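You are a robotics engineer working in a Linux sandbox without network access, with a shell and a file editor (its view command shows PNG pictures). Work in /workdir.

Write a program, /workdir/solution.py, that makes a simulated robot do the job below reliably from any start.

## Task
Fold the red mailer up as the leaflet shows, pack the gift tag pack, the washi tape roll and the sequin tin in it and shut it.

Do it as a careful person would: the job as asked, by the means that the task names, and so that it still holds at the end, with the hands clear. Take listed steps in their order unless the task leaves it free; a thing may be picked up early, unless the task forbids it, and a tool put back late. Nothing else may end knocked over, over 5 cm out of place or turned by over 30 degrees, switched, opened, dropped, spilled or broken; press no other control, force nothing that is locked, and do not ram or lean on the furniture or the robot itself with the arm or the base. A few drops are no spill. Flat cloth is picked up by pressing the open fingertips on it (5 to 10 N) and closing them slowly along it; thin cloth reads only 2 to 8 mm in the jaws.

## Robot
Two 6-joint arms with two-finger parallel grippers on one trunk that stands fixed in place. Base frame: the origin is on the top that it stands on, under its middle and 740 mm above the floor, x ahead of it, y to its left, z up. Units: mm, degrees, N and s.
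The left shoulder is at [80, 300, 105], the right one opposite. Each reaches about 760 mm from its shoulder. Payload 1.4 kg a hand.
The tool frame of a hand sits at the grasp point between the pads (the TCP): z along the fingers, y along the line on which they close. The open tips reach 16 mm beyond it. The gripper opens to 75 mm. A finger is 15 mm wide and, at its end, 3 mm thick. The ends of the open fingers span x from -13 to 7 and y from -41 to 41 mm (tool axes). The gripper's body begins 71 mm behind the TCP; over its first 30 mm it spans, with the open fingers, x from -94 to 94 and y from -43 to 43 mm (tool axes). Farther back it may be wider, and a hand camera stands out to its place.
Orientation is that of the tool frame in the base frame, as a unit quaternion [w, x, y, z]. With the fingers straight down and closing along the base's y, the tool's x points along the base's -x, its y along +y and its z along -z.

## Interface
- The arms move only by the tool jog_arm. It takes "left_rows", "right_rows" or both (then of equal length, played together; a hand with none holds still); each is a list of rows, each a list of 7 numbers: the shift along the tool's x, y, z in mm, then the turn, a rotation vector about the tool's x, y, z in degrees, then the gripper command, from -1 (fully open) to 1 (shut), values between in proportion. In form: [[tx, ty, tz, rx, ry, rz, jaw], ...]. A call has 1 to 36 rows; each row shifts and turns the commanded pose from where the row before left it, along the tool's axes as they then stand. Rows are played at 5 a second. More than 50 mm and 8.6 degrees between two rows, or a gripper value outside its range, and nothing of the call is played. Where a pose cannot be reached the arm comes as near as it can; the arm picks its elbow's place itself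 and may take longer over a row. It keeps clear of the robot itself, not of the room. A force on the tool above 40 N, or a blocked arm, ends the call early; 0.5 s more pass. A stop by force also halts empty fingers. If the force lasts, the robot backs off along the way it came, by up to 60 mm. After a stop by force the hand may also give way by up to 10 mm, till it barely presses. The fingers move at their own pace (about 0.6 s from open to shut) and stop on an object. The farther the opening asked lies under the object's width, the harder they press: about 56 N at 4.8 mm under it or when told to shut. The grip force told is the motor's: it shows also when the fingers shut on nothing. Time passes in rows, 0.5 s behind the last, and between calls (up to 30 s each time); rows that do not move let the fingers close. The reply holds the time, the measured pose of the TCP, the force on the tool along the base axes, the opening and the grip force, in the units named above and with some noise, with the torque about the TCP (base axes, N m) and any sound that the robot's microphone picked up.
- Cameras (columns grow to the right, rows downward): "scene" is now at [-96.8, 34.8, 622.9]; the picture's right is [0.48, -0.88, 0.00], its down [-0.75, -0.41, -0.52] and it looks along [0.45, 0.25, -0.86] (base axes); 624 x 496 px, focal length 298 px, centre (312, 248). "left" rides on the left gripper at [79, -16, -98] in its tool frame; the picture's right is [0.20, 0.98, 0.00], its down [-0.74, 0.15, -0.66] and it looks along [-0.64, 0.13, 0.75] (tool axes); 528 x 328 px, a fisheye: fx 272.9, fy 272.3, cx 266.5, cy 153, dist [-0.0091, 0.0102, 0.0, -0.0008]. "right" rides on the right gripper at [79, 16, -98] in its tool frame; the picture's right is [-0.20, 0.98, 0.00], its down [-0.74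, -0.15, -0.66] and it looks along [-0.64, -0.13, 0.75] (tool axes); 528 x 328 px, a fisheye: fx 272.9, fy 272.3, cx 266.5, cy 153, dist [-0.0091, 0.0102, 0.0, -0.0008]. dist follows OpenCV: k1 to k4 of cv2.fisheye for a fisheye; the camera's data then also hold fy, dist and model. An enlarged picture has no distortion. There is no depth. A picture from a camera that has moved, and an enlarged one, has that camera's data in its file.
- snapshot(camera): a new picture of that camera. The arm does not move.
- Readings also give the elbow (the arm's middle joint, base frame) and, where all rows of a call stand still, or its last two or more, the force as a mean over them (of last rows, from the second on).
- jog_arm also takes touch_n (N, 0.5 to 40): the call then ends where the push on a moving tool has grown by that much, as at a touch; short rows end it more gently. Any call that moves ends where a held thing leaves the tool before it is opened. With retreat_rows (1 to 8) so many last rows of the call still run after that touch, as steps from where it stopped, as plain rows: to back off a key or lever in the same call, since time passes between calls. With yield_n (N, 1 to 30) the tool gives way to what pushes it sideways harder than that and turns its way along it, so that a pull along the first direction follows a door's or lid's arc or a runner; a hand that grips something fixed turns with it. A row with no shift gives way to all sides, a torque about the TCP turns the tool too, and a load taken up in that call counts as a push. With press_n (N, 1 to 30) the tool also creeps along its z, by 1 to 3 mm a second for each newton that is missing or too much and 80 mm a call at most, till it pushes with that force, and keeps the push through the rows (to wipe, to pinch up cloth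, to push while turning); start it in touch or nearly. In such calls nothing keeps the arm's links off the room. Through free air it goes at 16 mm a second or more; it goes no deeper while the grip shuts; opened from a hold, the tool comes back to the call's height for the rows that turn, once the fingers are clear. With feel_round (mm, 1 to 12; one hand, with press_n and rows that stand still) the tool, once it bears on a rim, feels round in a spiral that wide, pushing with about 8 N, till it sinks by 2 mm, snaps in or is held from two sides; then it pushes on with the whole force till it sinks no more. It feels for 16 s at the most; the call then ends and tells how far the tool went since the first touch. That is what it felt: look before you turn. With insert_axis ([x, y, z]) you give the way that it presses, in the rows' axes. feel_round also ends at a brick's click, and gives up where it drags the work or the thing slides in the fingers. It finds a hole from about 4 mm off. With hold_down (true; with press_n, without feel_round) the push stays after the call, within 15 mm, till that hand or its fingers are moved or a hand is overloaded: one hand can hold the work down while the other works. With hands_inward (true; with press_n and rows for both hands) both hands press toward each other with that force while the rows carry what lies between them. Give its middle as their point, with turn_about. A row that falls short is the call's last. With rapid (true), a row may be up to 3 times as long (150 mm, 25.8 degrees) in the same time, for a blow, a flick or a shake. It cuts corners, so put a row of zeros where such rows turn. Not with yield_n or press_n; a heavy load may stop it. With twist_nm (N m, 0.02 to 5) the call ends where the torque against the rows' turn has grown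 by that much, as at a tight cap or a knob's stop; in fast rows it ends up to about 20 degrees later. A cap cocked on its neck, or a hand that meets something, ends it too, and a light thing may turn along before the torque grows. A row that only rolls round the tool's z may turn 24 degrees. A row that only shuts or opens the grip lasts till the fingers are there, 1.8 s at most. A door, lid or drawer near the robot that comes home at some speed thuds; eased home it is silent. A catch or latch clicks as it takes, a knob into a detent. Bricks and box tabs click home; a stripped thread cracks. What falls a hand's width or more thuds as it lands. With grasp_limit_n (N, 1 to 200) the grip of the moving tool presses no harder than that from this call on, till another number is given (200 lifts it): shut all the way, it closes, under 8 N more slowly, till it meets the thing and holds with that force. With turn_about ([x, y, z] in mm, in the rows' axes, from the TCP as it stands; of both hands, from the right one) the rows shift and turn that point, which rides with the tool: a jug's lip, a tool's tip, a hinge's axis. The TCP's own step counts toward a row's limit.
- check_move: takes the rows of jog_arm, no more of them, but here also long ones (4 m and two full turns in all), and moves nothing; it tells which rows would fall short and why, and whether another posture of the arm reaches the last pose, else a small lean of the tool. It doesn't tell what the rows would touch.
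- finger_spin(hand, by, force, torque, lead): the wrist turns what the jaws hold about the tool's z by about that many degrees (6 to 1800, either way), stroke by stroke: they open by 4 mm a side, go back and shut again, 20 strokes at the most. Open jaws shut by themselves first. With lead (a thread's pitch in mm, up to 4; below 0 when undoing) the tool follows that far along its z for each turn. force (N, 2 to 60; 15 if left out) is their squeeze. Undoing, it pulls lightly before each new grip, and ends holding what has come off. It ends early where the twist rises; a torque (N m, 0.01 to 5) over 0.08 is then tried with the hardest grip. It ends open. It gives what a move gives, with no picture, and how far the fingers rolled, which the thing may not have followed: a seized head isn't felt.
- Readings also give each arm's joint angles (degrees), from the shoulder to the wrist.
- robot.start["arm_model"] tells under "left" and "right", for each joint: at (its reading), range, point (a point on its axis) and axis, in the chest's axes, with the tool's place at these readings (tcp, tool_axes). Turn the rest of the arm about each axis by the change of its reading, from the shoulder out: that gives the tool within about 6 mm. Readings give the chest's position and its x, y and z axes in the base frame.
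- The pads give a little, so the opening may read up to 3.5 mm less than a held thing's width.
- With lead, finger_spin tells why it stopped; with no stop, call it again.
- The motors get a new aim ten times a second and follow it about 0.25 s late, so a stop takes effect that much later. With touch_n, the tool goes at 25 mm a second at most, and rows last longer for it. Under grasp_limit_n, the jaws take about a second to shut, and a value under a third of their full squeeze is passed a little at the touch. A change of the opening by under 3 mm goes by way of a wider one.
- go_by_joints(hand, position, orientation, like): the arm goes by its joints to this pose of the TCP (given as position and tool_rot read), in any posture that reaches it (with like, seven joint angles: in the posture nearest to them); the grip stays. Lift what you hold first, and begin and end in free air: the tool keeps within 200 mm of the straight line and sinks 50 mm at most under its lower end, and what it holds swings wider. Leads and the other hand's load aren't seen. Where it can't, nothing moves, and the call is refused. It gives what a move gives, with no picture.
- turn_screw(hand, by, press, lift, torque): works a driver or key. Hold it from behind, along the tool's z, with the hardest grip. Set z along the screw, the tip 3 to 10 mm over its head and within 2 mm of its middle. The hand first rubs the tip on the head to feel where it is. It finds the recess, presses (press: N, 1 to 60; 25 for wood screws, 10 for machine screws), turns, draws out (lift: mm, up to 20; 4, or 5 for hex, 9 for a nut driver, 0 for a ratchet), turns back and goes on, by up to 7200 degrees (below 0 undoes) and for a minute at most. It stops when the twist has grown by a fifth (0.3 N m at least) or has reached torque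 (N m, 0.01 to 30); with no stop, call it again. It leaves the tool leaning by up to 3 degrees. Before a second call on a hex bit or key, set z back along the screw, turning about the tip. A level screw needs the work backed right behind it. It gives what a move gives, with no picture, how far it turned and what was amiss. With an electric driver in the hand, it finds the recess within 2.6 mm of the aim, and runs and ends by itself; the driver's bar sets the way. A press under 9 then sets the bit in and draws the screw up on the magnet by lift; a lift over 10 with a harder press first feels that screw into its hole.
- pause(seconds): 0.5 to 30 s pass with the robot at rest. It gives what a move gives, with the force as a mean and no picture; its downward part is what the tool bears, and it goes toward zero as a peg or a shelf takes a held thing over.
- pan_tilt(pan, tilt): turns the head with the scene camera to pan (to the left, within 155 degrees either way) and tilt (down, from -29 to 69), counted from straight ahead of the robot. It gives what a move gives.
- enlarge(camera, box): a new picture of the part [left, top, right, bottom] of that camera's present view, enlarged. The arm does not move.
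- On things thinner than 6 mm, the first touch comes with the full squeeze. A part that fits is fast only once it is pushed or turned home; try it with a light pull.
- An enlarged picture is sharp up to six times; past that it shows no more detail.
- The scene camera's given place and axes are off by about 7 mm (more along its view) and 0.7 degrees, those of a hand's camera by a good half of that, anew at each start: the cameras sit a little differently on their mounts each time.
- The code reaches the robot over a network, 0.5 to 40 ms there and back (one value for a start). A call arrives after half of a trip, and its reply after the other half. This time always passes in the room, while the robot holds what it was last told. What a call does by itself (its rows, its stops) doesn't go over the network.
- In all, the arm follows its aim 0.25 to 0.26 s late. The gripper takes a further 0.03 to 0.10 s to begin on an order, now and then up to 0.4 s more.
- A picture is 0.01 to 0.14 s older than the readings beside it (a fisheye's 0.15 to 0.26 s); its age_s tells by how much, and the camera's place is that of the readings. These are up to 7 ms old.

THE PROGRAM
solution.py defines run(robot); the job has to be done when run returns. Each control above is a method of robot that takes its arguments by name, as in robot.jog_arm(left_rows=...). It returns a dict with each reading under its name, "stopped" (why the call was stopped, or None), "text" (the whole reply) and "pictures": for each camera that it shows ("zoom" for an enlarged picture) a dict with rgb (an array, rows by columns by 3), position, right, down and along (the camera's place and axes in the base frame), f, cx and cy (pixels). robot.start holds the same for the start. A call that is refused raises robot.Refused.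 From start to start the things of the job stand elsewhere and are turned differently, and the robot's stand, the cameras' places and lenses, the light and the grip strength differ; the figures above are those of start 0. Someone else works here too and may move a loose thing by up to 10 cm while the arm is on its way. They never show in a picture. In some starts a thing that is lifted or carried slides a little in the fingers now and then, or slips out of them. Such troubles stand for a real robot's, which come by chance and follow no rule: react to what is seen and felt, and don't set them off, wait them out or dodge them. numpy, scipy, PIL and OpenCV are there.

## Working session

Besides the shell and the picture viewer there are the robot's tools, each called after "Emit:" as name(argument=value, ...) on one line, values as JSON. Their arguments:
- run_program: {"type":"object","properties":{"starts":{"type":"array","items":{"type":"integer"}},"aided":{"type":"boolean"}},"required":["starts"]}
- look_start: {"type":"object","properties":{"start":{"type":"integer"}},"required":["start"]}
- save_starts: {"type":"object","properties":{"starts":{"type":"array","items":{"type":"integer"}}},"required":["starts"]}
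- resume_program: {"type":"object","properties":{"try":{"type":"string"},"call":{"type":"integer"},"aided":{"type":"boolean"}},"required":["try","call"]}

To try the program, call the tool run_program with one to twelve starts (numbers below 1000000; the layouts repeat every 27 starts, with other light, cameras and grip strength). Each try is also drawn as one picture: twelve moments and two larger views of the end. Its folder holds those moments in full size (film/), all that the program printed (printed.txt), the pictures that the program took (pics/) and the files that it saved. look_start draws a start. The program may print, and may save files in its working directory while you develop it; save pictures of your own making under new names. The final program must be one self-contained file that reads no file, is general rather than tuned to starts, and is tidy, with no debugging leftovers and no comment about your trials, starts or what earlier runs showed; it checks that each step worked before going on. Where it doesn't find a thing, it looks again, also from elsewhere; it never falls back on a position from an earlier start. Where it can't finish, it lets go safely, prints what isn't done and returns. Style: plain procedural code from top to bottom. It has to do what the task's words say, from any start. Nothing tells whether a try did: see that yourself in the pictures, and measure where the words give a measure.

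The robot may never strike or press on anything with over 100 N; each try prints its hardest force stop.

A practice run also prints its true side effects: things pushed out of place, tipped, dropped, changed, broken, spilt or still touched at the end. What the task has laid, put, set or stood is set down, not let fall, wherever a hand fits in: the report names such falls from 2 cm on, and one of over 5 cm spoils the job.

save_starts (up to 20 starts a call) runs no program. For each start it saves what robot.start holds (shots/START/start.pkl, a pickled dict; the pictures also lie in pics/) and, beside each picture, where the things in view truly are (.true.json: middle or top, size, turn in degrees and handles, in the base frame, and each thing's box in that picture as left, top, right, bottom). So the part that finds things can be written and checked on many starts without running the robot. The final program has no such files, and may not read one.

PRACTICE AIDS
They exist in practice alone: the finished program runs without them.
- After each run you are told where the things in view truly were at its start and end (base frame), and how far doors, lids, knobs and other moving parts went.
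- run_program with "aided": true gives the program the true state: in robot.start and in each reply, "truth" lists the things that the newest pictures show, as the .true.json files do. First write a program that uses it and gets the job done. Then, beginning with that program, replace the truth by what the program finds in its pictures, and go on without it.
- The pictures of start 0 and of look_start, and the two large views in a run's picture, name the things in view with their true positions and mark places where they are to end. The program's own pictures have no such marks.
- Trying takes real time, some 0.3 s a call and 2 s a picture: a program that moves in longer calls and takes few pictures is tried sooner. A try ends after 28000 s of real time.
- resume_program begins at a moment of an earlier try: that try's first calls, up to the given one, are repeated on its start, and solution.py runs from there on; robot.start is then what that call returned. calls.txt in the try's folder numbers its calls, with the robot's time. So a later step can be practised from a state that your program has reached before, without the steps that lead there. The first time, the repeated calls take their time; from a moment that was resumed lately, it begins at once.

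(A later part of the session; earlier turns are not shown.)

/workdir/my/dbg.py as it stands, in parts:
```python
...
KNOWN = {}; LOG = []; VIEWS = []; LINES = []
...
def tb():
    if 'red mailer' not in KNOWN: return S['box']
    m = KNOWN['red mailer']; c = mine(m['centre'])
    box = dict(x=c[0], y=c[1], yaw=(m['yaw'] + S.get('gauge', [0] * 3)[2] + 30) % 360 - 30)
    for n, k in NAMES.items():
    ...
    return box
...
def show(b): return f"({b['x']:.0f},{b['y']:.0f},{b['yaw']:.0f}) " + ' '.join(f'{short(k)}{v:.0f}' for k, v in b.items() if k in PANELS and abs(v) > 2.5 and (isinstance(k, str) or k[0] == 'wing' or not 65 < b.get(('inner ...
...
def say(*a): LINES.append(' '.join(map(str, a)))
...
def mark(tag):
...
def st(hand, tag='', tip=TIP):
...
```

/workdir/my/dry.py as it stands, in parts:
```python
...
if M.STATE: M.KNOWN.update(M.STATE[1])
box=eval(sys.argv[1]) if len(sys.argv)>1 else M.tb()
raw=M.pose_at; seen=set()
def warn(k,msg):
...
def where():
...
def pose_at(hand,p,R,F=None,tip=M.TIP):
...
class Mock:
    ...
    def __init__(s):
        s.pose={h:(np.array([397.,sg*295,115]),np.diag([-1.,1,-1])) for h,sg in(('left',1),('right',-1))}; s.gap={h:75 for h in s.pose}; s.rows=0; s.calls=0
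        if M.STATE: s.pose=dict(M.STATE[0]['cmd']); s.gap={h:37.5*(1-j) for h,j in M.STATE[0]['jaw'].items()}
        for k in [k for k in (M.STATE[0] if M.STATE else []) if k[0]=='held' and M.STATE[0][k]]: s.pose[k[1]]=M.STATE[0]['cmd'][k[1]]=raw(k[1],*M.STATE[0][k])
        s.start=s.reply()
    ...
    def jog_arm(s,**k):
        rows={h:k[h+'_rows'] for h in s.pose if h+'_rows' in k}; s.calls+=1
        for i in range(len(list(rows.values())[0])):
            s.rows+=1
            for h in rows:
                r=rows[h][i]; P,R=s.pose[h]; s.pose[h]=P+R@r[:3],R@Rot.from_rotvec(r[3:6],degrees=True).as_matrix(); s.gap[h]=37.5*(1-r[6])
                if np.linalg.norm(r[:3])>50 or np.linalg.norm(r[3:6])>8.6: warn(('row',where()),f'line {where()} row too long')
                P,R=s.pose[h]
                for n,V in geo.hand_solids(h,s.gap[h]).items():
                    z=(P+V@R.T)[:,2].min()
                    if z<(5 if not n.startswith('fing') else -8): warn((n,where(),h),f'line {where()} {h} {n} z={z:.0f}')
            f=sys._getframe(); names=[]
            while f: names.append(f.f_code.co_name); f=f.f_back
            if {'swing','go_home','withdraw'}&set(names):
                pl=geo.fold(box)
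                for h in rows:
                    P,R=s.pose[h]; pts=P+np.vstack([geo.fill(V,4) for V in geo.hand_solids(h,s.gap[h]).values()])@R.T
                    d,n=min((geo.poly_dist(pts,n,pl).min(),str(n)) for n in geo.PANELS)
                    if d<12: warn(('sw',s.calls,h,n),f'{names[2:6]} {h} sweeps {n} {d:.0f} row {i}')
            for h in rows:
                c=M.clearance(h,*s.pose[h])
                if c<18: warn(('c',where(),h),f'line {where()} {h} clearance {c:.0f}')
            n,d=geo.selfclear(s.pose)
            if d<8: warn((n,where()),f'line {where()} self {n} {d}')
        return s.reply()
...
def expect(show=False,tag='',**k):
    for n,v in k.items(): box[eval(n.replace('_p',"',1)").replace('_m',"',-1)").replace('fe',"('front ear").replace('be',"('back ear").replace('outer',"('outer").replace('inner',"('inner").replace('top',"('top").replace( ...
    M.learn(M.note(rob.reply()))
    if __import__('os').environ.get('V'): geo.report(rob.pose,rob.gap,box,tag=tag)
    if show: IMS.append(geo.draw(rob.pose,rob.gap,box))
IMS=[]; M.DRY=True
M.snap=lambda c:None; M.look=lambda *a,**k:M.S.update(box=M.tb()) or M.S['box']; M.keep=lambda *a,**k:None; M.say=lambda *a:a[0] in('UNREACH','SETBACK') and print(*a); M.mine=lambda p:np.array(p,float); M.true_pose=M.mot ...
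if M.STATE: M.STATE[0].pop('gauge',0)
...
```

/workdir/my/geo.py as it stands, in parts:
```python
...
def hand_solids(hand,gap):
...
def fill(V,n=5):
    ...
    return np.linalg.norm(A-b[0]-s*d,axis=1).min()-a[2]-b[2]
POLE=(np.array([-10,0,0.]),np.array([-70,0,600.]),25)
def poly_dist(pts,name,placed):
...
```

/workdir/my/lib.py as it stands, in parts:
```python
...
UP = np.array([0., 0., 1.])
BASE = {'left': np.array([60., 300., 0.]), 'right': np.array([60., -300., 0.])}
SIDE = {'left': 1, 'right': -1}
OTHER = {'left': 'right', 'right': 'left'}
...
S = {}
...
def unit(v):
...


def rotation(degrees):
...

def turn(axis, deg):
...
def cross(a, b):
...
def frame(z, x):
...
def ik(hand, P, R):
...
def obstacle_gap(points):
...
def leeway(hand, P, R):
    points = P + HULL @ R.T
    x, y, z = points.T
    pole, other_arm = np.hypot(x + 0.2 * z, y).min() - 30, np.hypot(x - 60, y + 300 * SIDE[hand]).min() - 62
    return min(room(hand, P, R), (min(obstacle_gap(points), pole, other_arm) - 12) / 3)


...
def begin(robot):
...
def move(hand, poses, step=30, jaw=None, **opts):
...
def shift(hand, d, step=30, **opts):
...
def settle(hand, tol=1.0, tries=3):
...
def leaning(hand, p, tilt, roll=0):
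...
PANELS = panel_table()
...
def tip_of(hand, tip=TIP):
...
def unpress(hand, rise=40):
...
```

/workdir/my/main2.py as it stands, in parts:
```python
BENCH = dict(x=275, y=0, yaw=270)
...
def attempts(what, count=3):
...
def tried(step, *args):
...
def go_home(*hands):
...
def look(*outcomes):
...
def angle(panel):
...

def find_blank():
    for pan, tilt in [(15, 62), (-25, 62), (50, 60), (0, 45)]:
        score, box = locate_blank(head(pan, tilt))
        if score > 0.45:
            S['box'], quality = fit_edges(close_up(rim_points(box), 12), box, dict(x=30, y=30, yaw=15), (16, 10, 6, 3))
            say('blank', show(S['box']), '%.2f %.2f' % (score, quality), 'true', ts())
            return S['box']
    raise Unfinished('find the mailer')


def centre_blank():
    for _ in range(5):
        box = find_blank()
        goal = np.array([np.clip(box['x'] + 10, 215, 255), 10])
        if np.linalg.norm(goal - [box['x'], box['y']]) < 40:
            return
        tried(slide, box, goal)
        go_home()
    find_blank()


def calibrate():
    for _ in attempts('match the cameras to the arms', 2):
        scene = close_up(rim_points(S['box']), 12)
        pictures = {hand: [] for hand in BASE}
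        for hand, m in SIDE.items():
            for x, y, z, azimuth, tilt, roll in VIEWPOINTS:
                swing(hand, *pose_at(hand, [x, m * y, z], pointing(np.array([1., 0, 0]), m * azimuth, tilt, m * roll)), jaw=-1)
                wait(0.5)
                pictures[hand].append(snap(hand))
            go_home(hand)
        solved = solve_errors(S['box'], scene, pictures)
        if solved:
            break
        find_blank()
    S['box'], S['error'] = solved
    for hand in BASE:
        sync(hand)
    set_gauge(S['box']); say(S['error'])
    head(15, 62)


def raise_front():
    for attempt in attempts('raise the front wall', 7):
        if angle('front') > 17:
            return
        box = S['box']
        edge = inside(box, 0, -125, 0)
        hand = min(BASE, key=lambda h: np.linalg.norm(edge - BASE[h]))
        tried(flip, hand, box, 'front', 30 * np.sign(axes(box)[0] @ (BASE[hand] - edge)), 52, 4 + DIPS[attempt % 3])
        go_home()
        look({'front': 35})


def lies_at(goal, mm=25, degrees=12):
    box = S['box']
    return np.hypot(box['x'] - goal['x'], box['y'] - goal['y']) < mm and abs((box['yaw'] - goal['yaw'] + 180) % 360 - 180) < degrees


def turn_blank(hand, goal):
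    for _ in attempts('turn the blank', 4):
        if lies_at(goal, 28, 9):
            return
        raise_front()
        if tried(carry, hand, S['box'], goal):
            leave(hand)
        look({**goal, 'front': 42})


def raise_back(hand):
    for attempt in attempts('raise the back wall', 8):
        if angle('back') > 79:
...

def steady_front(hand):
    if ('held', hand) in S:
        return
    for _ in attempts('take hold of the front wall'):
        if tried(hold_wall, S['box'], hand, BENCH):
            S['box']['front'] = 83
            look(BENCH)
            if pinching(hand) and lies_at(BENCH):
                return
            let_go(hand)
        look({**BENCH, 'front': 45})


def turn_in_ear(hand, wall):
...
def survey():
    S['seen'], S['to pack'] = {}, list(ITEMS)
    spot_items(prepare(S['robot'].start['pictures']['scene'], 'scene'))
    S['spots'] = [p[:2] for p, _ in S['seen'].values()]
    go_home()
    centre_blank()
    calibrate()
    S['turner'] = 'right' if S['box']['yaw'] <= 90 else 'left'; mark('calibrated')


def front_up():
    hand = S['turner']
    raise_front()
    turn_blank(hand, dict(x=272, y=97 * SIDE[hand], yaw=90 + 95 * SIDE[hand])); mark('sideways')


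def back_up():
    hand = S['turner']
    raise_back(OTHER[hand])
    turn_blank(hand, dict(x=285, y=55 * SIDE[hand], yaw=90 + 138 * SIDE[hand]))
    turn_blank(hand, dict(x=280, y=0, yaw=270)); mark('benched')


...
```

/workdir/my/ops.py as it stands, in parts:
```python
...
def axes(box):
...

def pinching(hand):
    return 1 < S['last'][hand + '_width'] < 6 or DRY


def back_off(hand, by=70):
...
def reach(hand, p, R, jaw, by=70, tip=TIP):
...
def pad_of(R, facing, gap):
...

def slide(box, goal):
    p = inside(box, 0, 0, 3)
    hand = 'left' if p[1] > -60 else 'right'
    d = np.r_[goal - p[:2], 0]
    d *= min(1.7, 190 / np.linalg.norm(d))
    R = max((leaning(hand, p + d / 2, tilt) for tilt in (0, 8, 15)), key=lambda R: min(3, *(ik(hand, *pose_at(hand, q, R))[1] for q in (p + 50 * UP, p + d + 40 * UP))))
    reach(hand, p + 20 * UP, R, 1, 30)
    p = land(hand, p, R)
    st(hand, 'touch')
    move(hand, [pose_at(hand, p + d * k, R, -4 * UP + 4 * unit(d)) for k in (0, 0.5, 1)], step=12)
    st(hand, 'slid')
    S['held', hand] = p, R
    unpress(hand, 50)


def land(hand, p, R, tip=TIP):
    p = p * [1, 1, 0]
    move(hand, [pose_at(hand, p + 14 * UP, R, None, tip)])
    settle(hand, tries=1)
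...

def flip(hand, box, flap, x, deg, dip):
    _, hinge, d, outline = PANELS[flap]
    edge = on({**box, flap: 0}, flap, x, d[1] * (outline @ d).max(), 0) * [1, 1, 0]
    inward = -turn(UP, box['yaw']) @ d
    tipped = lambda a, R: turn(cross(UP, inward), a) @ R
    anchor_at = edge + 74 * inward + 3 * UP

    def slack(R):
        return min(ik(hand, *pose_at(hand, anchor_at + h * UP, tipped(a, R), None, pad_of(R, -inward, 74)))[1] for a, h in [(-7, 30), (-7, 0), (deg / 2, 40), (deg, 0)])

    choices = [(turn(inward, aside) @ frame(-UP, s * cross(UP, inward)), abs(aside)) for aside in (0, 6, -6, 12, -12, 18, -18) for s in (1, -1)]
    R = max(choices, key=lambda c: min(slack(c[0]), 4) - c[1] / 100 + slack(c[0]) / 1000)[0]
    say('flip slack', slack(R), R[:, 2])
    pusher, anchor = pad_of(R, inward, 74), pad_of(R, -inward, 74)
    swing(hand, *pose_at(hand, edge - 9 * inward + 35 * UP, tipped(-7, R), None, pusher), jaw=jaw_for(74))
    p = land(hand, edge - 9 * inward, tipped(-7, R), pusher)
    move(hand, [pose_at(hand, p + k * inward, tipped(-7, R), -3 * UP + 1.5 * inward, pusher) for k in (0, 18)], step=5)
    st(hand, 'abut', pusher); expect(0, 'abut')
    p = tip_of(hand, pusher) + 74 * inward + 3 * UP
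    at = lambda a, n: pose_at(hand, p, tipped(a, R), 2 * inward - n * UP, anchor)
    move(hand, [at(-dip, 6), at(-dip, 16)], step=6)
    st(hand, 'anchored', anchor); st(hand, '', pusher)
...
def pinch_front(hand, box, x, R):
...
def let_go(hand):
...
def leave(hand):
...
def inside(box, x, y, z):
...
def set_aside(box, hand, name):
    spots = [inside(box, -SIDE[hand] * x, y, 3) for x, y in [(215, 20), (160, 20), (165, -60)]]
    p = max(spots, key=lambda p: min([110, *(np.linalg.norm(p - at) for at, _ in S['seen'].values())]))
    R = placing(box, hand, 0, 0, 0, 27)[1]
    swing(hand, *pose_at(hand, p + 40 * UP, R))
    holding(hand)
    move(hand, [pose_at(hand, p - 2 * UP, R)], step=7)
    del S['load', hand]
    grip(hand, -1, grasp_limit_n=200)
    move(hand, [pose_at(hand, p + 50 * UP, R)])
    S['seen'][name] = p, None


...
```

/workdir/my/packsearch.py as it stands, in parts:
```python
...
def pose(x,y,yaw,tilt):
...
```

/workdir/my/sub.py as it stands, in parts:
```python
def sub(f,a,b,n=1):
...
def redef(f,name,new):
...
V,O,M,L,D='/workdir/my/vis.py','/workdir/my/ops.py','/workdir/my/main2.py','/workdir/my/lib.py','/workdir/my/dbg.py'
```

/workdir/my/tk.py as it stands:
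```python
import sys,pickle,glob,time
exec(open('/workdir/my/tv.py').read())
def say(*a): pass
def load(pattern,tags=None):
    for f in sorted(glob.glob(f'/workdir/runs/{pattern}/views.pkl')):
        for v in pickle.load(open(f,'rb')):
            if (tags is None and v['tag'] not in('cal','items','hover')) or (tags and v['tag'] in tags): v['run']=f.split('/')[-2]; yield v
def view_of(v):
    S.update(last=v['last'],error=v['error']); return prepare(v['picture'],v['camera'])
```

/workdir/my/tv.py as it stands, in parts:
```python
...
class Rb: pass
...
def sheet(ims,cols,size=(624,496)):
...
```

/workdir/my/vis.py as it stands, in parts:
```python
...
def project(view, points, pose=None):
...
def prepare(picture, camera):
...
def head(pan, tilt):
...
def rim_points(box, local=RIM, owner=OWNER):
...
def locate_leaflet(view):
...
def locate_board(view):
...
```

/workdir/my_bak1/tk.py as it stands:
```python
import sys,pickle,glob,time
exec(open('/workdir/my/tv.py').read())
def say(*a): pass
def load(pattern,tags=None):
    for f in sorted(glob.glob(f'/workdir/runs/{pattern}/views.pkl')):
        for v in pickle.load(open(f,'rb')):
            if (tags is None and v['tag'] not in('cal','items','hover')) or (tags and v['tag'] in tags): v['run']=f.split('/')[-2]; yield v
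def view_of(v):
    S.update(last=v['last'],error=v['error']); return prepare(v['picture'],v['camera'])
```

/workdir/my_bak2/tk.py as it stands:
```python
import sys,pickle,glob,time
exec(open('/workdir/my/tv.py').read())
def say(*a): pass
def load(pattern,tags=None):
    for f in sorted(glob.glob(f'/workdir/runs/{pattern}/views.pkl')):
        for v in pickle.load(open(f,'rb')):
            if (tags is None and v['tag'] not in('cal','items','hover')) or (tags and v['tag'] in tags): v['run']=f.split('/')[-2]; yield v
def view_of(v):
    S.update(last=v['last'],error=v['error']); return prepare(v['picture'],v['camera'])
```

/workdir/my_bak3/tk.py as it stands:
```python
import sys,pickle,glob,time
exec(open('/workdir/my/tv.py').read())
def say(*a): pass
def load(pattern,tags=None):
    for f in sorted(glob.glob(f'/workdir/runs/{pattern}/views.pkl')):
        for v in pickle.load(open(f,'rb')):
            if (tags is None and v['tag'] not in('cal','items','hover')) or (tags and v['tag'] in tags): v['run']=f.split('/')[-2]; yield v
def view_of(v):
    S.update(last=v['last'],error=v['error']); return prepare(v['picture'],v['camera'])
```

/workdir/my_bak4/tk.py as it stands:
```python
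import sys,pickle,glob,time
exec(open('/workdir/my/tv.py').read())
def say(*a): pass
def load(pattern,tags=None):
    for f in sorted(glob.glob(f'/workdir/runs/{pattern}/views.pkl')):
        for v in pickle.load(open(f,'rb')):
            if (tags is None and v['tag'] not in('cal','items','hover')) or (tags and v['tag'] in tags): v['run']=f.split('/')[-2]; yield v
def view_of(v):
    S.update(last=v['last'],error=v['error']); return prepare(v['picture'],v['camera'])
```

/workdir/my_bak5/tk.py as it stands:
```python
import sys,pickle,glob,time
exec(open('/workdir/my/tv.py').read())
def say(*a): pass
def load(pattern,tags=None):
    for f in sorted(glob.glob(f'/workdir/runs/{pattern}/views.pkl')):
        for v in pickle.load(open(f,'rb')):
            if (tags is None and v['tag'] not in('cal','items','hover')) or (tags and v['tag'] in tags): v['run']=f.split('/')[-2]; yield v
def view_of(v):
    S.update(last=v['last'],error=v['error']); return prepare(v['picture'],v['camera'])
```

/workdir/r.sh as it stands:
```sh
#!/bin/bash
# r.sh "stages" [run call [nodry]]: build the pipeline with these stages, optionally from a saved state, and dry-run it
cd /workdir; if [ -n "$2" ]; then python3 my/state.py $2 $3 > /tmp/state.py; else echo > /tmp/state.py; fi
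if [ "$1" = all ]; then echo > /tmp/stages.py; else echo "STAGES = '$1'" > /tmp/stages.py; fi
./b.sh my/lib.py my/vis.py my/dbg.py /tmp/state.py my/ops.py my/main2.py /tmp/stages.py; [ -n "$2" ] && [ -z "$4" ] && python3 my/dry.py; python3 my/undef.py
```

```bash
cd /workdir; cat > /tmp/ed.py <<'E'
exec(open('/workdir/my/sub.py').read())
redef(O,'slide','''def slide(box, goal):
    p = inside(box, 0, 0, 3)
    d = inside(goal, 0, 0, 3) - p
    d *= min(1.7, 190 / np.linalg.norm(d))

    def merit(choice):
        hand, R = choice
        return min(3, *(leeway(hand, *pose_at(hand, q, R)) for q in (p + 50 * UP, p + d + 40 * UP)))

    hand, R = max(((hand, leaning(hand, p + d / 2, tilt)) for hand in BASE for tilt in (0, 8, 15)), key=merit)
    reach(hand, p + 20 * UP, R, 1, 30)
    p = land(hand, p, R)
    st(hand, 'touch')
    move(hand, [pose_at(hand, p + d * k, R, -4 * UP + 4 * unit(d)) for k in (0, 0.5, 1)], step=12)
    st(hand, 'slid')
    S['held', hand] = p, R
    unpress(hand, 50)
''')
s=open(O).read()
a=s.index("def flip("); b=s.index("    pusher, anchor = pad_of(R, inward, 74)")
s=s[:a]+'''def flap_edge(box, flap, x):
    _, _, d, outline = PANELS[flap]
    return inside(box, x, d[1] * (outline @ d).max(), 0), -turn(UP, box['yaw']) @ d


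def flip_grasp(hand, box, flap, x, deg, leans=(0, 6, -6, 12, -12, 18, -18)):
    edge, inward = flap_edge(box, flap, x)
    across, options = cross(UP, inward), []
    for aside in leans:
        for s in (1, -1):
            R = turn(inward, aside) @ frame(-UP, s * across)
            poses = [pose_at(hand, edge + 74 * inward + h * UP, turn(across, a) @ R, None, pad_of(R, -inward, 74)) for a, h in [(-7, 33), (-7, 3), (deg / 2, 43), (deg, 3)]]
            ease = min(leeway(hand, *pose) for pose in poses)
            options.append((min(ease, 4) - abs(aside) / 100 + min(ik(hand, *pose)[1] for pose in poses) / 1000, R))
    return max(options, key=lambda option: option[0])


def flip(hand, box, flap, x, deg, dip):
    edge, inward = flap_edge(box, flap, x)
    tipped = lambda a, R: turn(cross(UP, inward), a) @ R
    ease, R = flip_grasp(hand, box, flap, x, deg); say('flip ease', hand, ease, R[:, 2])
'''+s[b:]
open(O,'w').write(s)
redef(O,'carry','''def carried(box, route, P, R):
    P, R = (P - inside(box, 0, 0, 0)) @ turn(UP, box['yaw']), turn(UP, -box['yaw']) @ R
    return [(inside(stop, *P), turn(UP, stop['yaw']) @ R) for stop in route]


def carry_grasp(hand, box, route):
    ex, ey = axes(box)
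    options = []
    for aside in (0, 10, -10, 20, -20):
        for s in (1, -1):
            R = turn(ey, aside) @ frame(-UP, s * ex)
            poses = carried(box, route, *pose_at(hand, inside(box, near_end(box, hand, 24), -80, 50), R))
            ease = np.minimum.accumulate([leeway(hand, *pose) for pose in poses])
            count = max(2, (ease > -2).sum())
            options.append((10 * count + min(ease[count - 1], 6) - abs(aside) / 100 + min(ik(hand, *pose)[1] for pose in poses) / 1000, hand, R, route[:count]))
    return max(options, key=lambda option: option[0])


def carry(hand, box, R, route):
    ey = axes(box)[1]
    pinch_front(hand, box, near_end(box, hand, 24), R)
    p = tip_of(hand)
    p = p + (-64 - (p - inside(box, 0, 0, 0)) @ ey) * ey + 4 * UP
    poses = carried(box, route, *pose_at(hand, p, R))
    move(hand, [(P - k * axes(stop)[1], Q) for (P, Q), stop, k in zip(poses, route, np.linspace(0, 10, len(route)))], step=20)
    settle(hand, tries=1)
    shift(hand, -4 * UP)
    st(hand, 'carried'); expect(0, 'carried', **route[-1])
    P, R = S['cmd'][hand]
    move(hand, [(P - 18 * axes(route[-1])[1], R)] * 3, jaw=-1)
    back_off(hand, 40)
    st(hand, 'left'); expect(0, 'left', front=44)
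''')
sub(O,"def pinching(hand):","""def near_end(box, hand, x):
    return x * np.sign(axes(box)[0] @ (BASE[hand] - inside(box, 0, 0, 0)))


def pinching(hand):""")
sub(M,"DIPS = ","""POSTURES = {'back': ([(13, 338, 103, -7, 152, -91), (11, 301, 56, -17, 142, -97), (12, 334, 45, -13, 146, -95), (10, 274, 70, -19, 137, -99)],
                     [(-11, -80, 84, 0, 167, 66), (-11, -25, 26, 0, 167, 66)]),
            'wall': ([(-262, -1, 22, -93, 93, -50), (-287, -1, 39, -93, 93, -50), (-93, 104, 44, -91, 91, -52), (-203, 82, 67, -93, 93, -50),
                      (-202, -82, 69, 0, 126, 0), (-149, -59, 36, 0, 126, 0), (-154, -82, 34, 0, 126, 0)], [(66, -85, 70, 173, 0, -50)])}
DIPS = """)
sub(M,"def find_blank():","""def ease_at(box, task, hand):
    B, mirror = turn(UP, box['yaw']), np.array([SIDE[hand], 1, 1])
    poses = [(h, np.array(posture)) for h, postures in zip((hand, OTHER[hand]), POSTURES[task]) for posture in postures]
    return min(leeway(h, [box['x'], box['y'], 0] + B @ (mirror * p[:3]), B @ (mirror[:, None] * rotation(p[3:]) * mirror[[1, 0, 2]])) for h, p in poses)


def roomy(wanted, ease=lambda box: 0, turning=0):
    placed = lambda d: {k: wanted[k] + v for k, v in zip(('x', 'y', 'yaw'), d)}

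    def cost(d):
        crowding = max(0, 12 - obstacle_gap(rim_points({**S['box'], **placed(d)}))) + 3 * max(0, -ease(placed(d)))
        return crowding + 0.04 * np.linalg.norm(d * [1, 1, 4])

    d = np.zeros(3)
    if cost(d) > 4:
        d = differential_evolution(cost, [(-150, 150), (-150, 150), (-turning, turning)], x0=d, seed=0, maxiter=25, popsize=7, polish=False).x
        say('ROOMY', show(wanted), d, '%.0f -> %.0f' % (cost(0 * d), cost(d)))
    return {**placed(d), 'cost': cost(d)}


def route_to(goal):
    box = S['box']
    way = dict(x=goal['x'] - box['x'], y=goal['y'] - box['y'], yaw=(goal['yaw'] - box['yaw'] + 180) % 360 - 180)
    stops = [{k: box[k] + t * way[k] for k in way} for t in np.linspace(0, 1, 11)]
    return [stops[0], *map(roomy, stops[1:-1]), stops[-1]]


def note_obstacles():
    S['leaflet'], S['board'] = locate_leaflet(head(15, 62)), locate_board(S['scene']); say('board', S['board'] and S['board'][::2])


def front_flipper(box, leans=(0, 12, -12)):
    hands = sorted(BASE, key=lambda hand: np.linalg.norm(inside(box, 0, -125, 0) - BASE[hand]))
    return max(((min(2, flip_grasp(hand, box, 'front', near_end(box, hand, 30), 52, leans)[0]), hand) for hand in hands), key=lambda option: option[0])


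def flipping_ease(box):
    return front_flipper(box, (0,))[0]


def find_blank():""")
redef(M,'centre_blank','''def centre_blank():
    for _ in range(5):
        box = find_blank()
        middle = 175 + 60 * axes(box)[0][1]
        goal = roomy(dict(x=np.clip(box['x'] + 10, middle - 15, middle + 20), y=10, yaw=box['yaw']), flipping_ease)
        if lies_at(goal, 40):
            return
        tried(slide, box, goal); expect(0, 'slid', **goal)
        go_home()
    find_blank()
''')
redef(M,'raise_front','''def raise_front():
    for attempt in attempts('raise the front wall', 9):
        if angle('front') > 17:
            return
        box = S['box']
        ease, hand = front_flipper(box)
        goal = roomy(box, flipping_ease) if ease < -1 and attempt < 3 else box
        if lies_at(goal, 8):
            tried(flip, hand, box, 'front', near_end(box, hand, 30), 52, 4 + DIPS[attempt % 3])
            go_home()
            look({'front': 35})
        else:
            tried(slide, box, goal); expect(0, 'slid', **goal)
            go_home()
            look(pose_of(goal))
''')
redef(M,'turn_blank','''def turn_blank(hand, goal):
    for _ in attempts('turn the blank', 5):
        if lies_at(goal, 28, 9):
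            return
        raise_front()
        route = route_to(goal)
        options = [carry_grasp(h, S['box'], route) for h in (hand, OTHER[hand])]
        _, carrier, R, route = max(options, key=lambda option: len(option[3])); say('carry', [(round(o[0], 1), o[1]) for o in options])
        if tried(carry, carrier, S['box'], R, route):
            leave(carrier)
        look({**pose_of(route[-1]), 'front': 42})
''')
sub(M,"def lies_at(","""def pose_of(box):
    return {k: box[k] for k in ('x', 'y', 'yaw')}


def lies_at(""")
sub(M,"    head(15, 62)\n\n\ndef raise_front","    note_obstacles()\n\n\ndef raise_front")
redef(M,'steady_front','''def steady_front(hand):
    if ('held', hand) in S:
        return
    goal = pose_of(roomy(BENCH, lambda box: ease_at(box, 'wall', OTHER[hand]), 20))
    for _ in attempts('take hold of the front wall'):
        if tried(hold_wall, S['box'], hand, goal):
            S['box']['front'] = 83
            look(goal)
            if pinching(hand) and lies_at(goal):
                return
            let_go(hand)
        look({**goal, 'front': 45})
''')
sub(M,"    go_home()\n    centre_blank()","    note_obstacles()\n    go_home()\n    centre_blank()")
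sub(M,"    S['turner'] = 'right' if S['box']['yaw'] <= 90 else 'left'; mark('calibrated')","    mark('calibrated')")
redef(M,'front_up','''def sideways_spot(turner):
    return roomy(dict(x=272, y=97 * SIDE[turner], yaw=90 + 95 * SIDE[turner]), lambda box: ease_at(box, 'back', OTHER[turner]), 20)


def front_up():
    raise_front()
    spots = {hand: sideways_spot(hand) for hand in BASE}
    S['turner'] = hand = min(BASE, key=lambda h: spots[h]['cost'] + 4 * (SIDE[h] * axes(S['box'])[0][0] > 0))
    turn_blank(hand, spots[hand]); mark('sideways')
''')
sub(M,"turn_blank(hand, dict(x=285, y=55 * SIDE[hand], yaw=90 + 138 * SIDE[hand]))","turn_blank(hand, roomy(dict(x=285, y=55 * SIDE[hand], yaw=90 + 138 * SIDE[hand])))")
sub(M,"turn_blank(hand, dict(x=280, y=0, yaw=270))","turn_blank(hand, roomy(dict(x=280, y=0, yaw=270)))")
sub(O,"    p = max(spots, key=lambda p: min([110, *(np.linalg.norm(p - at) for at, _ in S['seen'].values())]))","    p = max(spots, key=lambda p: min([110, 70 + obstacle_gap(p[None]), *(np.linalg.norm(p - at) for at, _ in S['seen'].values())]))")
E
python3 /tmp/ed.py; ./r.sh all
python3 - <<'E'
s=open('/workdir/my/dry.py').read()
s=s.replace("box=eval(sys.argv[1]) if len(sys.argv)>1 else M.tb()","""T=None
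if len(sys.argv)>1:
    N=int(sys.argv[1]); T=json.load(open(f'/workdir/shots/{N}/pics/000_scene.true.json')); T={x['name']:x for x in (T if isinstance(T,list) else T['things'])}
    for c in ('left','right'):
        t=json.load(open(f'/workdir/shots/{N}/pics/000_{c}.true.json')); T.update({x['name']:x for x in (t if isinstance(t,list) else t['things'])})
    m=T['red mailer']; box=dict(x=m['centre'][0],y=m['centre'][1],yaw=(m['yaw']+30)%360-30); M.KNOWN.update({k:v for k,v in T.items() if 'mailer' not in k})
    l,b=T.get('mailer leaflet'),T.get('small kit board')
    M.locate_leaflet=lambda v:(np.array([*l['centre'][:2],0])-96.5*M.turn(M.UP,l['yaw'])[:,1],M.turn(M.UP,l['yaw'])) if l and l['centre'][0]>200 else None
    M.locate_board=lambda v:b and (np.array([*b['centre'][:2],0]),M.turn(M.UP,b['yaw']),[60,140])
    M.find_blank=lambda:M.look(); M.solve_errors=lambda *a:(M.tb(),M.S['error']); M.set_gauge=M.close_up=M.prepare=lambda *a:None
    if len(sys.argv)>2: M.ALL=sys.argv[2]
else: box=M.tb()""")
s=s.replace("                if c<18: warn(","""                P,R=s.pose[h]; pts=P+np.vstack([geo.fill(V,3) for V in geo.hand_solids(h,s.gap[h]).values()])@R.T; g=M.obstacle_gap(pts)
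                if g<8 and not {'pick'}&set(names): warn(('g',where(),h),f'line {where()} {h} obstacle {g:.0f} at {P.round()}')
                if c<18: warn(""")
s=s.replace("a[0] in('UNREACH','SETBACK')","a[0] in('UNREACH','SETBACK','ROOMY','carry','flip ease')")
s=s.replace("        if M.STATE: s.pose=dict","        if T: r=pickle.load(open(f'/workdir/shots/{N}/start.pkl','rb')); s.pose={h:(np.array(r[h+'_position']),Rot.from_quat(np.roll(r[h+'_tool_rot'],-1)).as_matrix()) for h in s.pose}\n        if M.STATE: s.pose=dict")
s=s.replace("    for n,v in k.items(): box[","    k.pop('cost',0)\n    for n,v in k.items(): box[")
open('/workdir/my/dry.py','w').write(s)
E
export OMP_NUM_THREADS=1; time (python3 my/dry.py 7 > /tmp/o1 2>&1 & python3 my/dry.py 8 > /tmp/o2 2>&1; wait); cat /tmp/o1; echo; cat /tmp/o2
```

```text
ROOMY (135,10,274)  [ 1.3 77.   0. ] 10 -> 3
ROOMY (135,10,274)  [ 1.3 77.   0. ] 10 -> 3
flip ease right 0.02074088782220014 [ 0.  0. -1.]
!! line swing:276<flip:944<tried:1596 self r.fore-pole 7
!! line land:916<flip:945<tried:1596 self r.fore-pole 5
!! line land:918<flip:945<tried:1596 self r.fore-pole 5
!! line flip:946<tried:1596<raise_front:1744 self r.fore-pole 4
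!! line flip:950<tried:1596<raise_front:1744 right fing+1 z=-8
!! line flip:968<tried:1596<raise_front:1744 right fing-1 z=-17
!! line flip:970<tried:1596<raise_front:1744 right fing-1 z=-10
ROOMY (272,97,185)  [-31.4 125.3 -11.7] 47 -> 5
ROOMY (272,-97,-5)  [-8.2 -8.3 -2.5] 18 -> 1
ROOMY (149,68,282)  [-7.4  1.8  0. ] 7 -> 0
ROOMY (162,49,290)  [-14.5   1.1   0. ] 13 -> 1
ROOMY (175,29,298)  [-16.1   3.1   0. ] 14 -> 1
ROOMY (187,10,305)  [-12.6   2.3   0. ] 11 -> 1
ROOMY (200,-9,313)  [-6.9  0.7  0. ] 6 -> 0
ROOMY (213,-28,321)  [-7.9  1.   0. ] 7 -> 0
ROOMY (226,-48,329)  [-4.6  0.3  0. ] 4 -> 0
carry [(np.float64(101.6), 'right'), (np.float64(108.6), 'left')]
!! line swing:276<reach:888<pinch_front:979 left clearance 6
!! line pinch_front:980<carry:1011<tried:1596 left clearance 4
!! line pinch_front:982<carry:1011<tried:1596 left clearance 6
!! line grip:264<pinch_front:984<carry:1011 left clearance 6
!! line pinch_front:986<carry:1011<tried:1596 left clearance 5
!! line grip:264<pinch_front:987<carry:1011 left clearance 4
!! line carry:1015<tried:1596<turn_blank:1770 left clearance 4
UNREACH left 0 3 (array([-73.4,  67.8,  13.8,  90. ,  18.2, -64.5]), np.float64(-14.830593532410553))
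UNREACH left 1 2 (array([-74.8,  63.8,  13.8,  94.4,  18.4, -66. ]), np.float64(-23.541014240431323))
UNREACH left 0 7 (array([-74.2,  61.7,  13.8,  96.4,  18.3, -65.3]), np.float64(-14.169141908502814))
flip ease left 3.9487487882379524 [ 0.1 -0.  -1. ]
!! line flip:950<tried:1596<raise_back:1780 left fing+1 z=-10
!! line flip:968<tried:1596<raise_back:1780 left fing-1 z=-14
!! line flip:970<tried:1596<raise_back:1780 left fing-1 z=-8
ROOMY (285,-55,-48)  [-1.1 27.   0. ] 27 -> 1
carry [(np.float64(116.0), 'right'), (np.float64(112.3), 'left')]
ROOMY (284,-25,308)  [0.1 5.5 0. ] 5 -> 0
ROOMY (283,-22,304)  [0.4 9.7 0. ] 10 -> 0
ROOMY (283,-20,299)  [ 0.3 12.9  0. ] 13 -> 1
ROOMY (282,-17,295)  [ 0.2 14.8  0. ] 15 -> 1
ROOMY (282,-14,291)  [-0.7 15.5  0. ] 15 -> 1
ROOMY (282,-11,287)  [ 0.8 14.9  0. ] 15 -> 1
ROOMY (281,-8,283)  [ 0.1 13.   0. ] 13 -> 1
ROOMY (281,-6,278)  [-0.1  9.9  0. ] 10 -> 0
ROOMY (280,-3,274)  [0.1 5.5 0. ] 6 -> 0
carry [(np.float64(116.0), 'right'), (np.float64(116.0), 'left')]
!! line swing:276<reach:888<fold_ear:1056 left clearance 15
ROOMY (275,0,270)  [-12.5 104.4  -0.8] 27 -> 4
!! line roll_side:1115<build_side:1832<tried:1596 self l.body-r.body 7
UNREACH left 7 8 (array([ 27.1, -20.3, 124.2,  93.3, -27.5, 121.9]), np.float64(-5.292312717382643))
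UNREACH left 0 24 (array([ 26. , -20.1, 123.6,  92.3, -26.3, 116.8]), np.float64(-4.264817045384987))
!! ['play', 'swing', 'reach', 'hold_wall'] right sweeps ('wing', 1) 11 row 9
!! ['play', 'swing', 'place', 'fetch'] right sweeps ('wing', 1) 11 row 4
done
calls 365 rows 2390

ROOMY (137,10,283)  [-6.4 37.7  0. ] 17 -> 2
ROOMY (137,10,283)  [-6.4 37.7  0. ] 17 -> 2
flip ease left 0.08104455096734034 [ 0.  0. -1.]
!! line swing:276<flip:944<tried:1596 self l.body-pole 6
!! line land:916<flip:945<tried:1596 self l.body-pole -21
!! line land:918<flip:945<tried:1596 self l.body-pole -22
!! line flip:946<tried:1596<raise_front:1744 self l.body-pole -23
!! line flip:950<tried:1596<raise_front:1744 left fing-1 z=-8
!! line flip:950<tried:1596<raise_front:1744 self l.body-pole -1
!! line grip:264<flip:952<tried:1596 self l.body-pole -1
!! line flip:960<tried:1596<raise_front:1744 self l.body-pole 3
!! line flip:968<tried:1596<raise_front:1744 left fing+1 z=-17
!! line flip:970<tried:1596<raise_front:1744 left fing+1 z=-10
ROOMY (272,97,185)  [-30.8 122.  -11.6] 52 -> 5
ROOMY (272,-97,-5)  [-95.2  17.5  -7.2] 45 -> 11
ROOMY (141,65,272)  [-15.5   4.7   0. ] 14 -> 1
ROOMY (152,82,261)  [-21.6   6.2   0. ] 20 -> 1
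ROOMY (163,99,250)  [-27.    7.8   0. ] 25 -> 1
ROOMY (175,116,239)  [-34.2  10.3   0. ] 31 -> 1
ROOMY (186,133,228)  [-32.3   7.    0. ] 29 -> 1
ROOMY (197,150,217)  [-19.3   6.1   0. ] 18 -> 1
carry [(np.float64(20.6), 'left'), (np.float64(39.0), 'right')]
!! line swing:276<reach:888<pinch_front:979 self r.body-pole 3
!! line pinch_front:980<carry:1011<tried:1596 self r.body-pole 1
!! line pinch_front:982<carry:1011<tried:1596 self r.body-pole -1
!! line grip:264<pinch_front:984<carry:1011 self r.body-pole -2
!! line pinch_front:986<carry:1011<tried:1596 self r.body-pole 1
!! line leave:1205<turn_blank:1771<front_up:1981 self r.cam-pole -3
!! line leave:1205<turn_blank:1771<front_up:1981 self r.body-pole 7
ROOMY (147,118,242)  [-8.7  2.3  0. ] 8 -> 0
ROOMY (157,129,235)  [-13.1   2.9   0. ] 12 -> 1
ROOMY (168,141,227)  [-12.    3.4   0. ] 11 -> 0
ROOMY (178,152,219)  [-6.5  1.8  0. ] 6 -> 0
carry [(np.float64(17.6), 'left'), (np.float64(14.8), 'right')]
!! line swing:276<reach:888<pinch_front:979 self l.m5-pole -3
!! line pinch_front:980<carry:1011<tried:1596 self l.m5-pole -2
!! line pinch_front:980<carry:1011<tried:1596 left clearance 17
!! line pinch_front:982<carry:1011<tried:1596 left clearance 17
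!! line pinch_front:982<carry:1011<tried:1596 self l.m5-pole 0
!! line grip:264<pinch_front:984<carry:1011 left clearance 16
!! line grip:264<pinch_front:984<carry:1011 self l.m5-pole 0
!! line pinch_front:986<carry:1011<tried:1596 left clearance 17
!! line pinch_front:986<carry:1011<tried:1596 self l.m5-pole 3
!! line carry:1015<tried:1596<turn_blank:1770 left clearance 18
!! line shift:260<carry:1017<tried:1596 left clearance 10
!! line carry:1020<tried:1596<turn_blank:1770 left clearance 0
!! line carry:1020<tried:1596<turn_blank:1770 self l.m5-pole 2
!! line back_off:884<carry:1021<tried:1596 left clearance 8
!! line back_off:884<carry:1021<tried:1596 self l.m5-pole -3
UNREACH left 10 12 (array([175.7, -31.1, 134.2,  85.1, -18.3, -65.4]), np.float64(-27.674190632756307))
!! line leave:1205<turn_blank:1771<front_up:1981 self l.m5-pole -18
!! line leave:1205<turn_blank:1771<front_up:1981 left clearance 17
UNREACH left 0 32 (array([148.4, -28.8, 132.5,  76.2, -19.3, -86.4]), np.float64(-0.4116221931801647))
ROOMY (149,130,236)  [-4.9  1.3  0. ] 4 -> 0
ROOMY (159,140,229)  [-5.6  1.5  0. ] 5 -> 0
carry [(np.float64(17.1), 'left'), (np.float64(17.3), 'right')]
!! line grip:264<pinch_front:987<carry:1011 left clearance 14
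!! line carry:1020<tried:1596<turn_blank:1770 self l.cam-upper 4
UNREACH left 8 11 (array([162.6, -45.9, 139.3,  92.8, -19.1, -71.9]), np.float64(-14.638205122409403))
!! line leave:1205<turn_blank:1771<front_up:1981 self l.fing-upper -2
!! line leave:1205<turn_blank:1771<front_up:1981 self l.fing-base -38
!! line leave:1205<turn_blank:1771<front_up:1981 self l.body-upper -18
carry [(np.float64(15.7), 'left'), (np.float64(13.1), 'right')]
!! line swing:276<reach:888<pinch_front:979 left clearance 15
UNREACH left 8 12 (array([  78.5,  -64.9,  141.7,   85.5,   -9.6, -152.3]), np.float64(-34.31786366023107))
!! line leave:1205<turn_blank:1771<front_up:1981 self l.body-base -28
carry [(np.float64(10.7), 'left'), (np.float64(12.8), 'right')]
!! line carry:1020<tried:1596<turn_blank:1770 self l.body-upper 4
UNREACH left 9 13 (array([  62.8,  -60.5,  142. ,   79.5,   -6.4, -162. ]), np.float64(-43.97481943682874))
UNREACH left 0 48 (array([  98.9,  -38.3,  137. ,   70.2,  -16.4, -121.8]), np.float64(-3.7664318946483206))
NOT DONE turn the blank
calls 102 rows 907
real	0m36.003s
user	0m56.269s
sys	0m0.174s
```

```bash
cd /workdir; cat > /tmp/a.py <<'E'
exec(open('/workdir/my/tk.py').read())
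ims=[]
for s in (12,22,5,3):
    r=pickle.load(open(f'shots/{s}/start.pkl','rb')); rb=Rb(); rb.start=r; begin(rb)
    v=prepare(r['pictures']['scene'],'scene'); print(r['head pan, tilt'],v['position'])
    im=v['rgb'].copy()
    for k,c in [(0.0,(255,0,0)),(0.15,(0,255,0)),(0.3,(255,255,0))]:
        for z in range(0,500,25):
            u=project(v,np.array([[-k*z,0,z]]))[0]; cv2.circle(im,(int(u[0]),int(u[1])),2,c,-1)
    for z in (0,100,200,300):
        for a in range(0,360,15):
            u=project(v,np.array([[-.3*z+20*np.cos(np.radians(a)),20*np.sin(np.radians(a)),z]]))[0]; cv2.circle(im,(int(u[0]),int(u[1])),1,(0,255,255),-1)
    ims.append(im[250:])
sheet(ims,2,(624,246))
E
python3 /tmp/a.py
```

```text
[-41.8, 55.5] [-103.2  -50.8  627.3]
[36.9, 55.2] [-98.7  45.9 627.7]
[41.9, 56.7] [-104.3   50.   625.7]
[36.6, 63.0] [-106.4   39.8  617.8]
```

View /workdir/my/o.png

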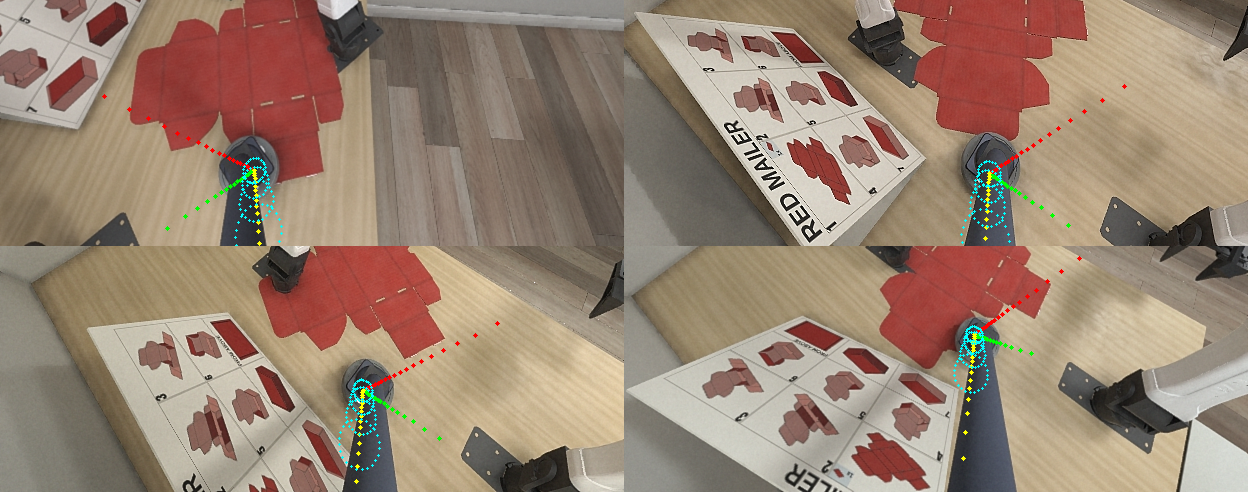

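```bash
cd /workdir; cat > /tmp/ed.py <<'E'
exec(open('/workdir/my/sub.py').read())
sub('/workdir/my/geo.py',"POLE=(np.array([-10,0,0.]),np.array([-70,0,600.]),25)","POLE=(np.array([0,0,0.]),np.array([-180,0,600.]),25)")
s=open(L).read(); a=s.index("HULL ="); b=s.index("S = {}")
s=s[:a]+"""HULL = np.array([(x, k * y, z) for k in (-1, 0, 1) for x, y, z in [(0, 6, 14), (-37, 10, -15), (-95, 25, -57), (-95, 47, -72), (-95, 47, -100), (-45, 55, -75),
                                                                   (5, 55, -75), (96, 29, -98), (-66, 22, -195), (-22, 22, -195)]])
"""+s[b:]
open(L,'w').write(s)
sub(L,"np.hypot(x + 0.2 * z, y).min() - 30","np.hypot(x + 0.3 * z, y).min() - 38")
sub(O,"""            poses = carried(box, route, *pose_at(hand, inside(box, near_end(box, hand, 24), -80, 50), R))
            ease = np.minimum.accumulate([leeway(hand, *pose) for pose in poses])
            count = max(2, (ease > -2).sum())
""","""            paths = [carried(box, route, *pose_at(hand, inside(box, near_end(box, hand, 24), y, z), R)) for y, z in [(-64, 45), (-90, 75)]]
            ease = np.minimum.accumulate([min(leeway(hand, *a), leeway(hand, *b)) for a, b in zip(*paths)])
            count = max(2, (ease > 0).sum())
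""")
sub(O,"min(ik(hand, *pose)[1] for pose in poses) / 1000, hand, R, route","min(ik(hand, *pose)[1] for pose in paths[0]) / 1000, hand, R, route")
sub(M,"[(-11, -80, 84, 0, 167, 66), (-11, -25, 26, 0, 167, 66)]","[(-11, -80, 84, 0, 167, 66), (-11, -25, 26, 0, 167, 66), (-24, -90, 90, 0, 180, 0)]")
sub(M,"key=lambda option: len(option[3]))","key=lambda option: min(option[0], 110))")
E
python3 /tmp/ed.py; ./r.sh all; export OMP_NUM_THREADS=1; time (python3 my/dry.py 7 "survey front_up back_up" > /tmp/o1 2>&1 & python3 my/dry.py 8 "survey front_up back_up" > /tmp/o2 2>&1; wait); f() { grep -vE "fing.1 z=|ROOMY .* (0|1)$" $1 | sed 's/np.float64//g'; }; f /tmp/o1; echo; f /tmp/o2
```

```text
ROOMY (135,10,274)  [-5.6 86.8  0. ] 39 -> 3
flip ease right 0.0016696015758238332 [ 0.  0. -1.]
!! line land:916<flip:945<tried:1596 self r.cam-pole 3
!! line land:918<flip:945<tried:1596 self r.cam-pole 2
!! line flip:946<tried:1596<raise_front:1744 self r.cam-pole -2
ROOMY (272,97,185)  [-31.4 125.3 -11.7] 47 -> 5
carry [((92.5), 'right'), ((19.6), 'left')]
UNREACH right 6 7 (array([  -7.4,  -30.9,  128.1,   82.8,    0. , -164.2]), (-46.17193355325787))
UNREACH right 0 32 (array([  -7.1,  -30.4,  127.7,   82.2,    0. , -159. ]), (-41.04156062971856))
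carry [((116.0), 'right'), ((83.2), 'left')]
flip ease left 3.9487487882379524 [ 0.1 -0.  -1. ]
carry [((116.0), 'right'), ((31.4), 'left')]
carry [((116.0), 'right'), ((116.0), 'left')]
done
calls 130 rows 945

ROOMY (137,10,283)  [ -84.  -106.9    0. ] 50 -> 7
ROOMY (102,10,283)  [-96.9 120.4   0. ] 31 -> 6
!! line swing:276<reach:888<slide:905 right clearance 14
!! line land:916<slide:906<tried:1596 right clearance 11
!! line land:918<slide:906<tried:1596 right clearance 9
!! line slide:908<tried:1596<centre_blank:1710 right clearance 9
!! line slide:908<tried:1596<centre_blank:1710 self r.body-pole 4
!! line slide:908<tried:1596<centre_blank:1710 self r.cam-pole 2
!! line unpress:394<slide:911<tried:1596 self r.cam-pole -7
ROOMY (102,10,283)  [-96.9 120.4   0. ] 31 -> 6
flip ease left 1.7348111864780125 [ 0.1 -0.3 -1. ]
!! line swing:276<flip:944<tried:1596 self l.m5-pole 4
!! line swing:276<flip:944<tried:1596 self l.body-pole -19
!! line flip:960<tried:1596<raise_front:1744 loaded left q=[-105.  -38.  175.   30.  -13.  -38.] slack -0
UNREACH left 5 6 (array([-90.2, -38.2, 176.6,   2.7, -41.2, -37.1]), (-1.6316825393887768))
ROOMY (272,97,185)  [-30.8 122.  -11.6] 52 -> 5
ROOMY (272,-97,-5)  [-95.2  17.5  -7.2] 45 -> 11
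carry [((25.7), 'left'), ((8.9), 'right')]
!! line swing:276<reach:888<pinch_front:979 self l.body-pole 5
UNREACH left 3 7 (array([-174.5,  -31.3,  127.4,   82.6,   20. ,  -86.3]), (-26.533610019734425))
UNREACH left 0 62 (array([ 153.4,  -22.3,  122.8,   88.2,   17.6, -115.7]), (-5.3554811609735395))
carry [((23.3), 'left'), ((5.4), 'right')]
!! line swing:276<reach:888<pinch_front:979 self l.m5-pole 6
UNREACH left 5 7 (array([-176.3,  -28.8,  127.1,   81.7,    0. ,  -78.5]), (-28.30263060513346))
UNREACH left 0 34 (array([167.7, -29.3, 127.2,  81.7,   0. , -86.8]), (-19.67460548039557))
carry [((17.7), 'left'), ((9.9), 'right')]
!! line pinch_front:980<carry:1011<tried:1596 self l.m5-pole -30
!! line pinch_front:982<carry:1011<tried:1596 self l.m5-pole -19
!! line grip:264<pinch_front:984<carry:1011 self l.m5-pole -19
!! line pinch_front:986<carry:1011<tried:1596 self l.m5-pole -21
!! line grip:264<pinch_front:987<carry:1011 self l.m5-pole -24
!! line carry:1015<tried:1596<turn_blank:1770 self l.m5-pole -23
!! line carry:1015<tried:1596<turn_blank:1770 left clearance 13
!! line shift:260<carry:1017<tried:1596 left clearance 13
!! line shift:260<carry:1017<tried:1596 self l.m5-pole -1
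!! line carry:1020<tried:1596<turn_blank:1770 self l.m5-pole 6
!! line back_off:884<carry:1021<tried:1596 self l.m5-pole -1
UNREACH left 6 7 (array([-173.9,  -22.3,  129.5,   80.8,  -18.4,  -65.8]), (-25.855828722871024))
!! line leave:1205<turn_blank:1771<front_up:1981 self l.m5-pole 7
UNREACH left 0 34 (array([-168.7,  -22. ,  129.1,   80.3,  -17.8,  -63.9]), (-20.742421995727767))
carry [((10.3), 'left'), ((15.1), 'right')]
!! line carry:1015<tried:1596<turn_blank:1770 self l.base-r.body 0
!! line shift:260<carry:1017<tried:1596 self l.base-r.body -1
!! line carry:1020<tried:1596<turn_blank:1770 self l.base-r.body -1
!! line leave:1205<turn_blank:1771<front_up:1981 self r.cam-pole 6
!! line leave:1205<turn_blank:1771<front_up:1981 self r.stalk-pole -25
!! line leave:1205<turn_blank:1771<front_up:1981 self r.body-pole -31
!! line swing:276<leave:1206<turn_blank:1771 self r.body-pole -17
carry [((6.9), 'left'), ((12.5), 'right')]
!! line carry:1015<tried:1596<turn_blank:1770 self l.upper-r.body 4
!! line back_off:884<carry:1021<tried:1596 self l.upper-r.body 5
NOT DONE turn the blank
calls 106 rows 968
real	0m23.294s
user	0m43.868s
sys	0m0.144s
```

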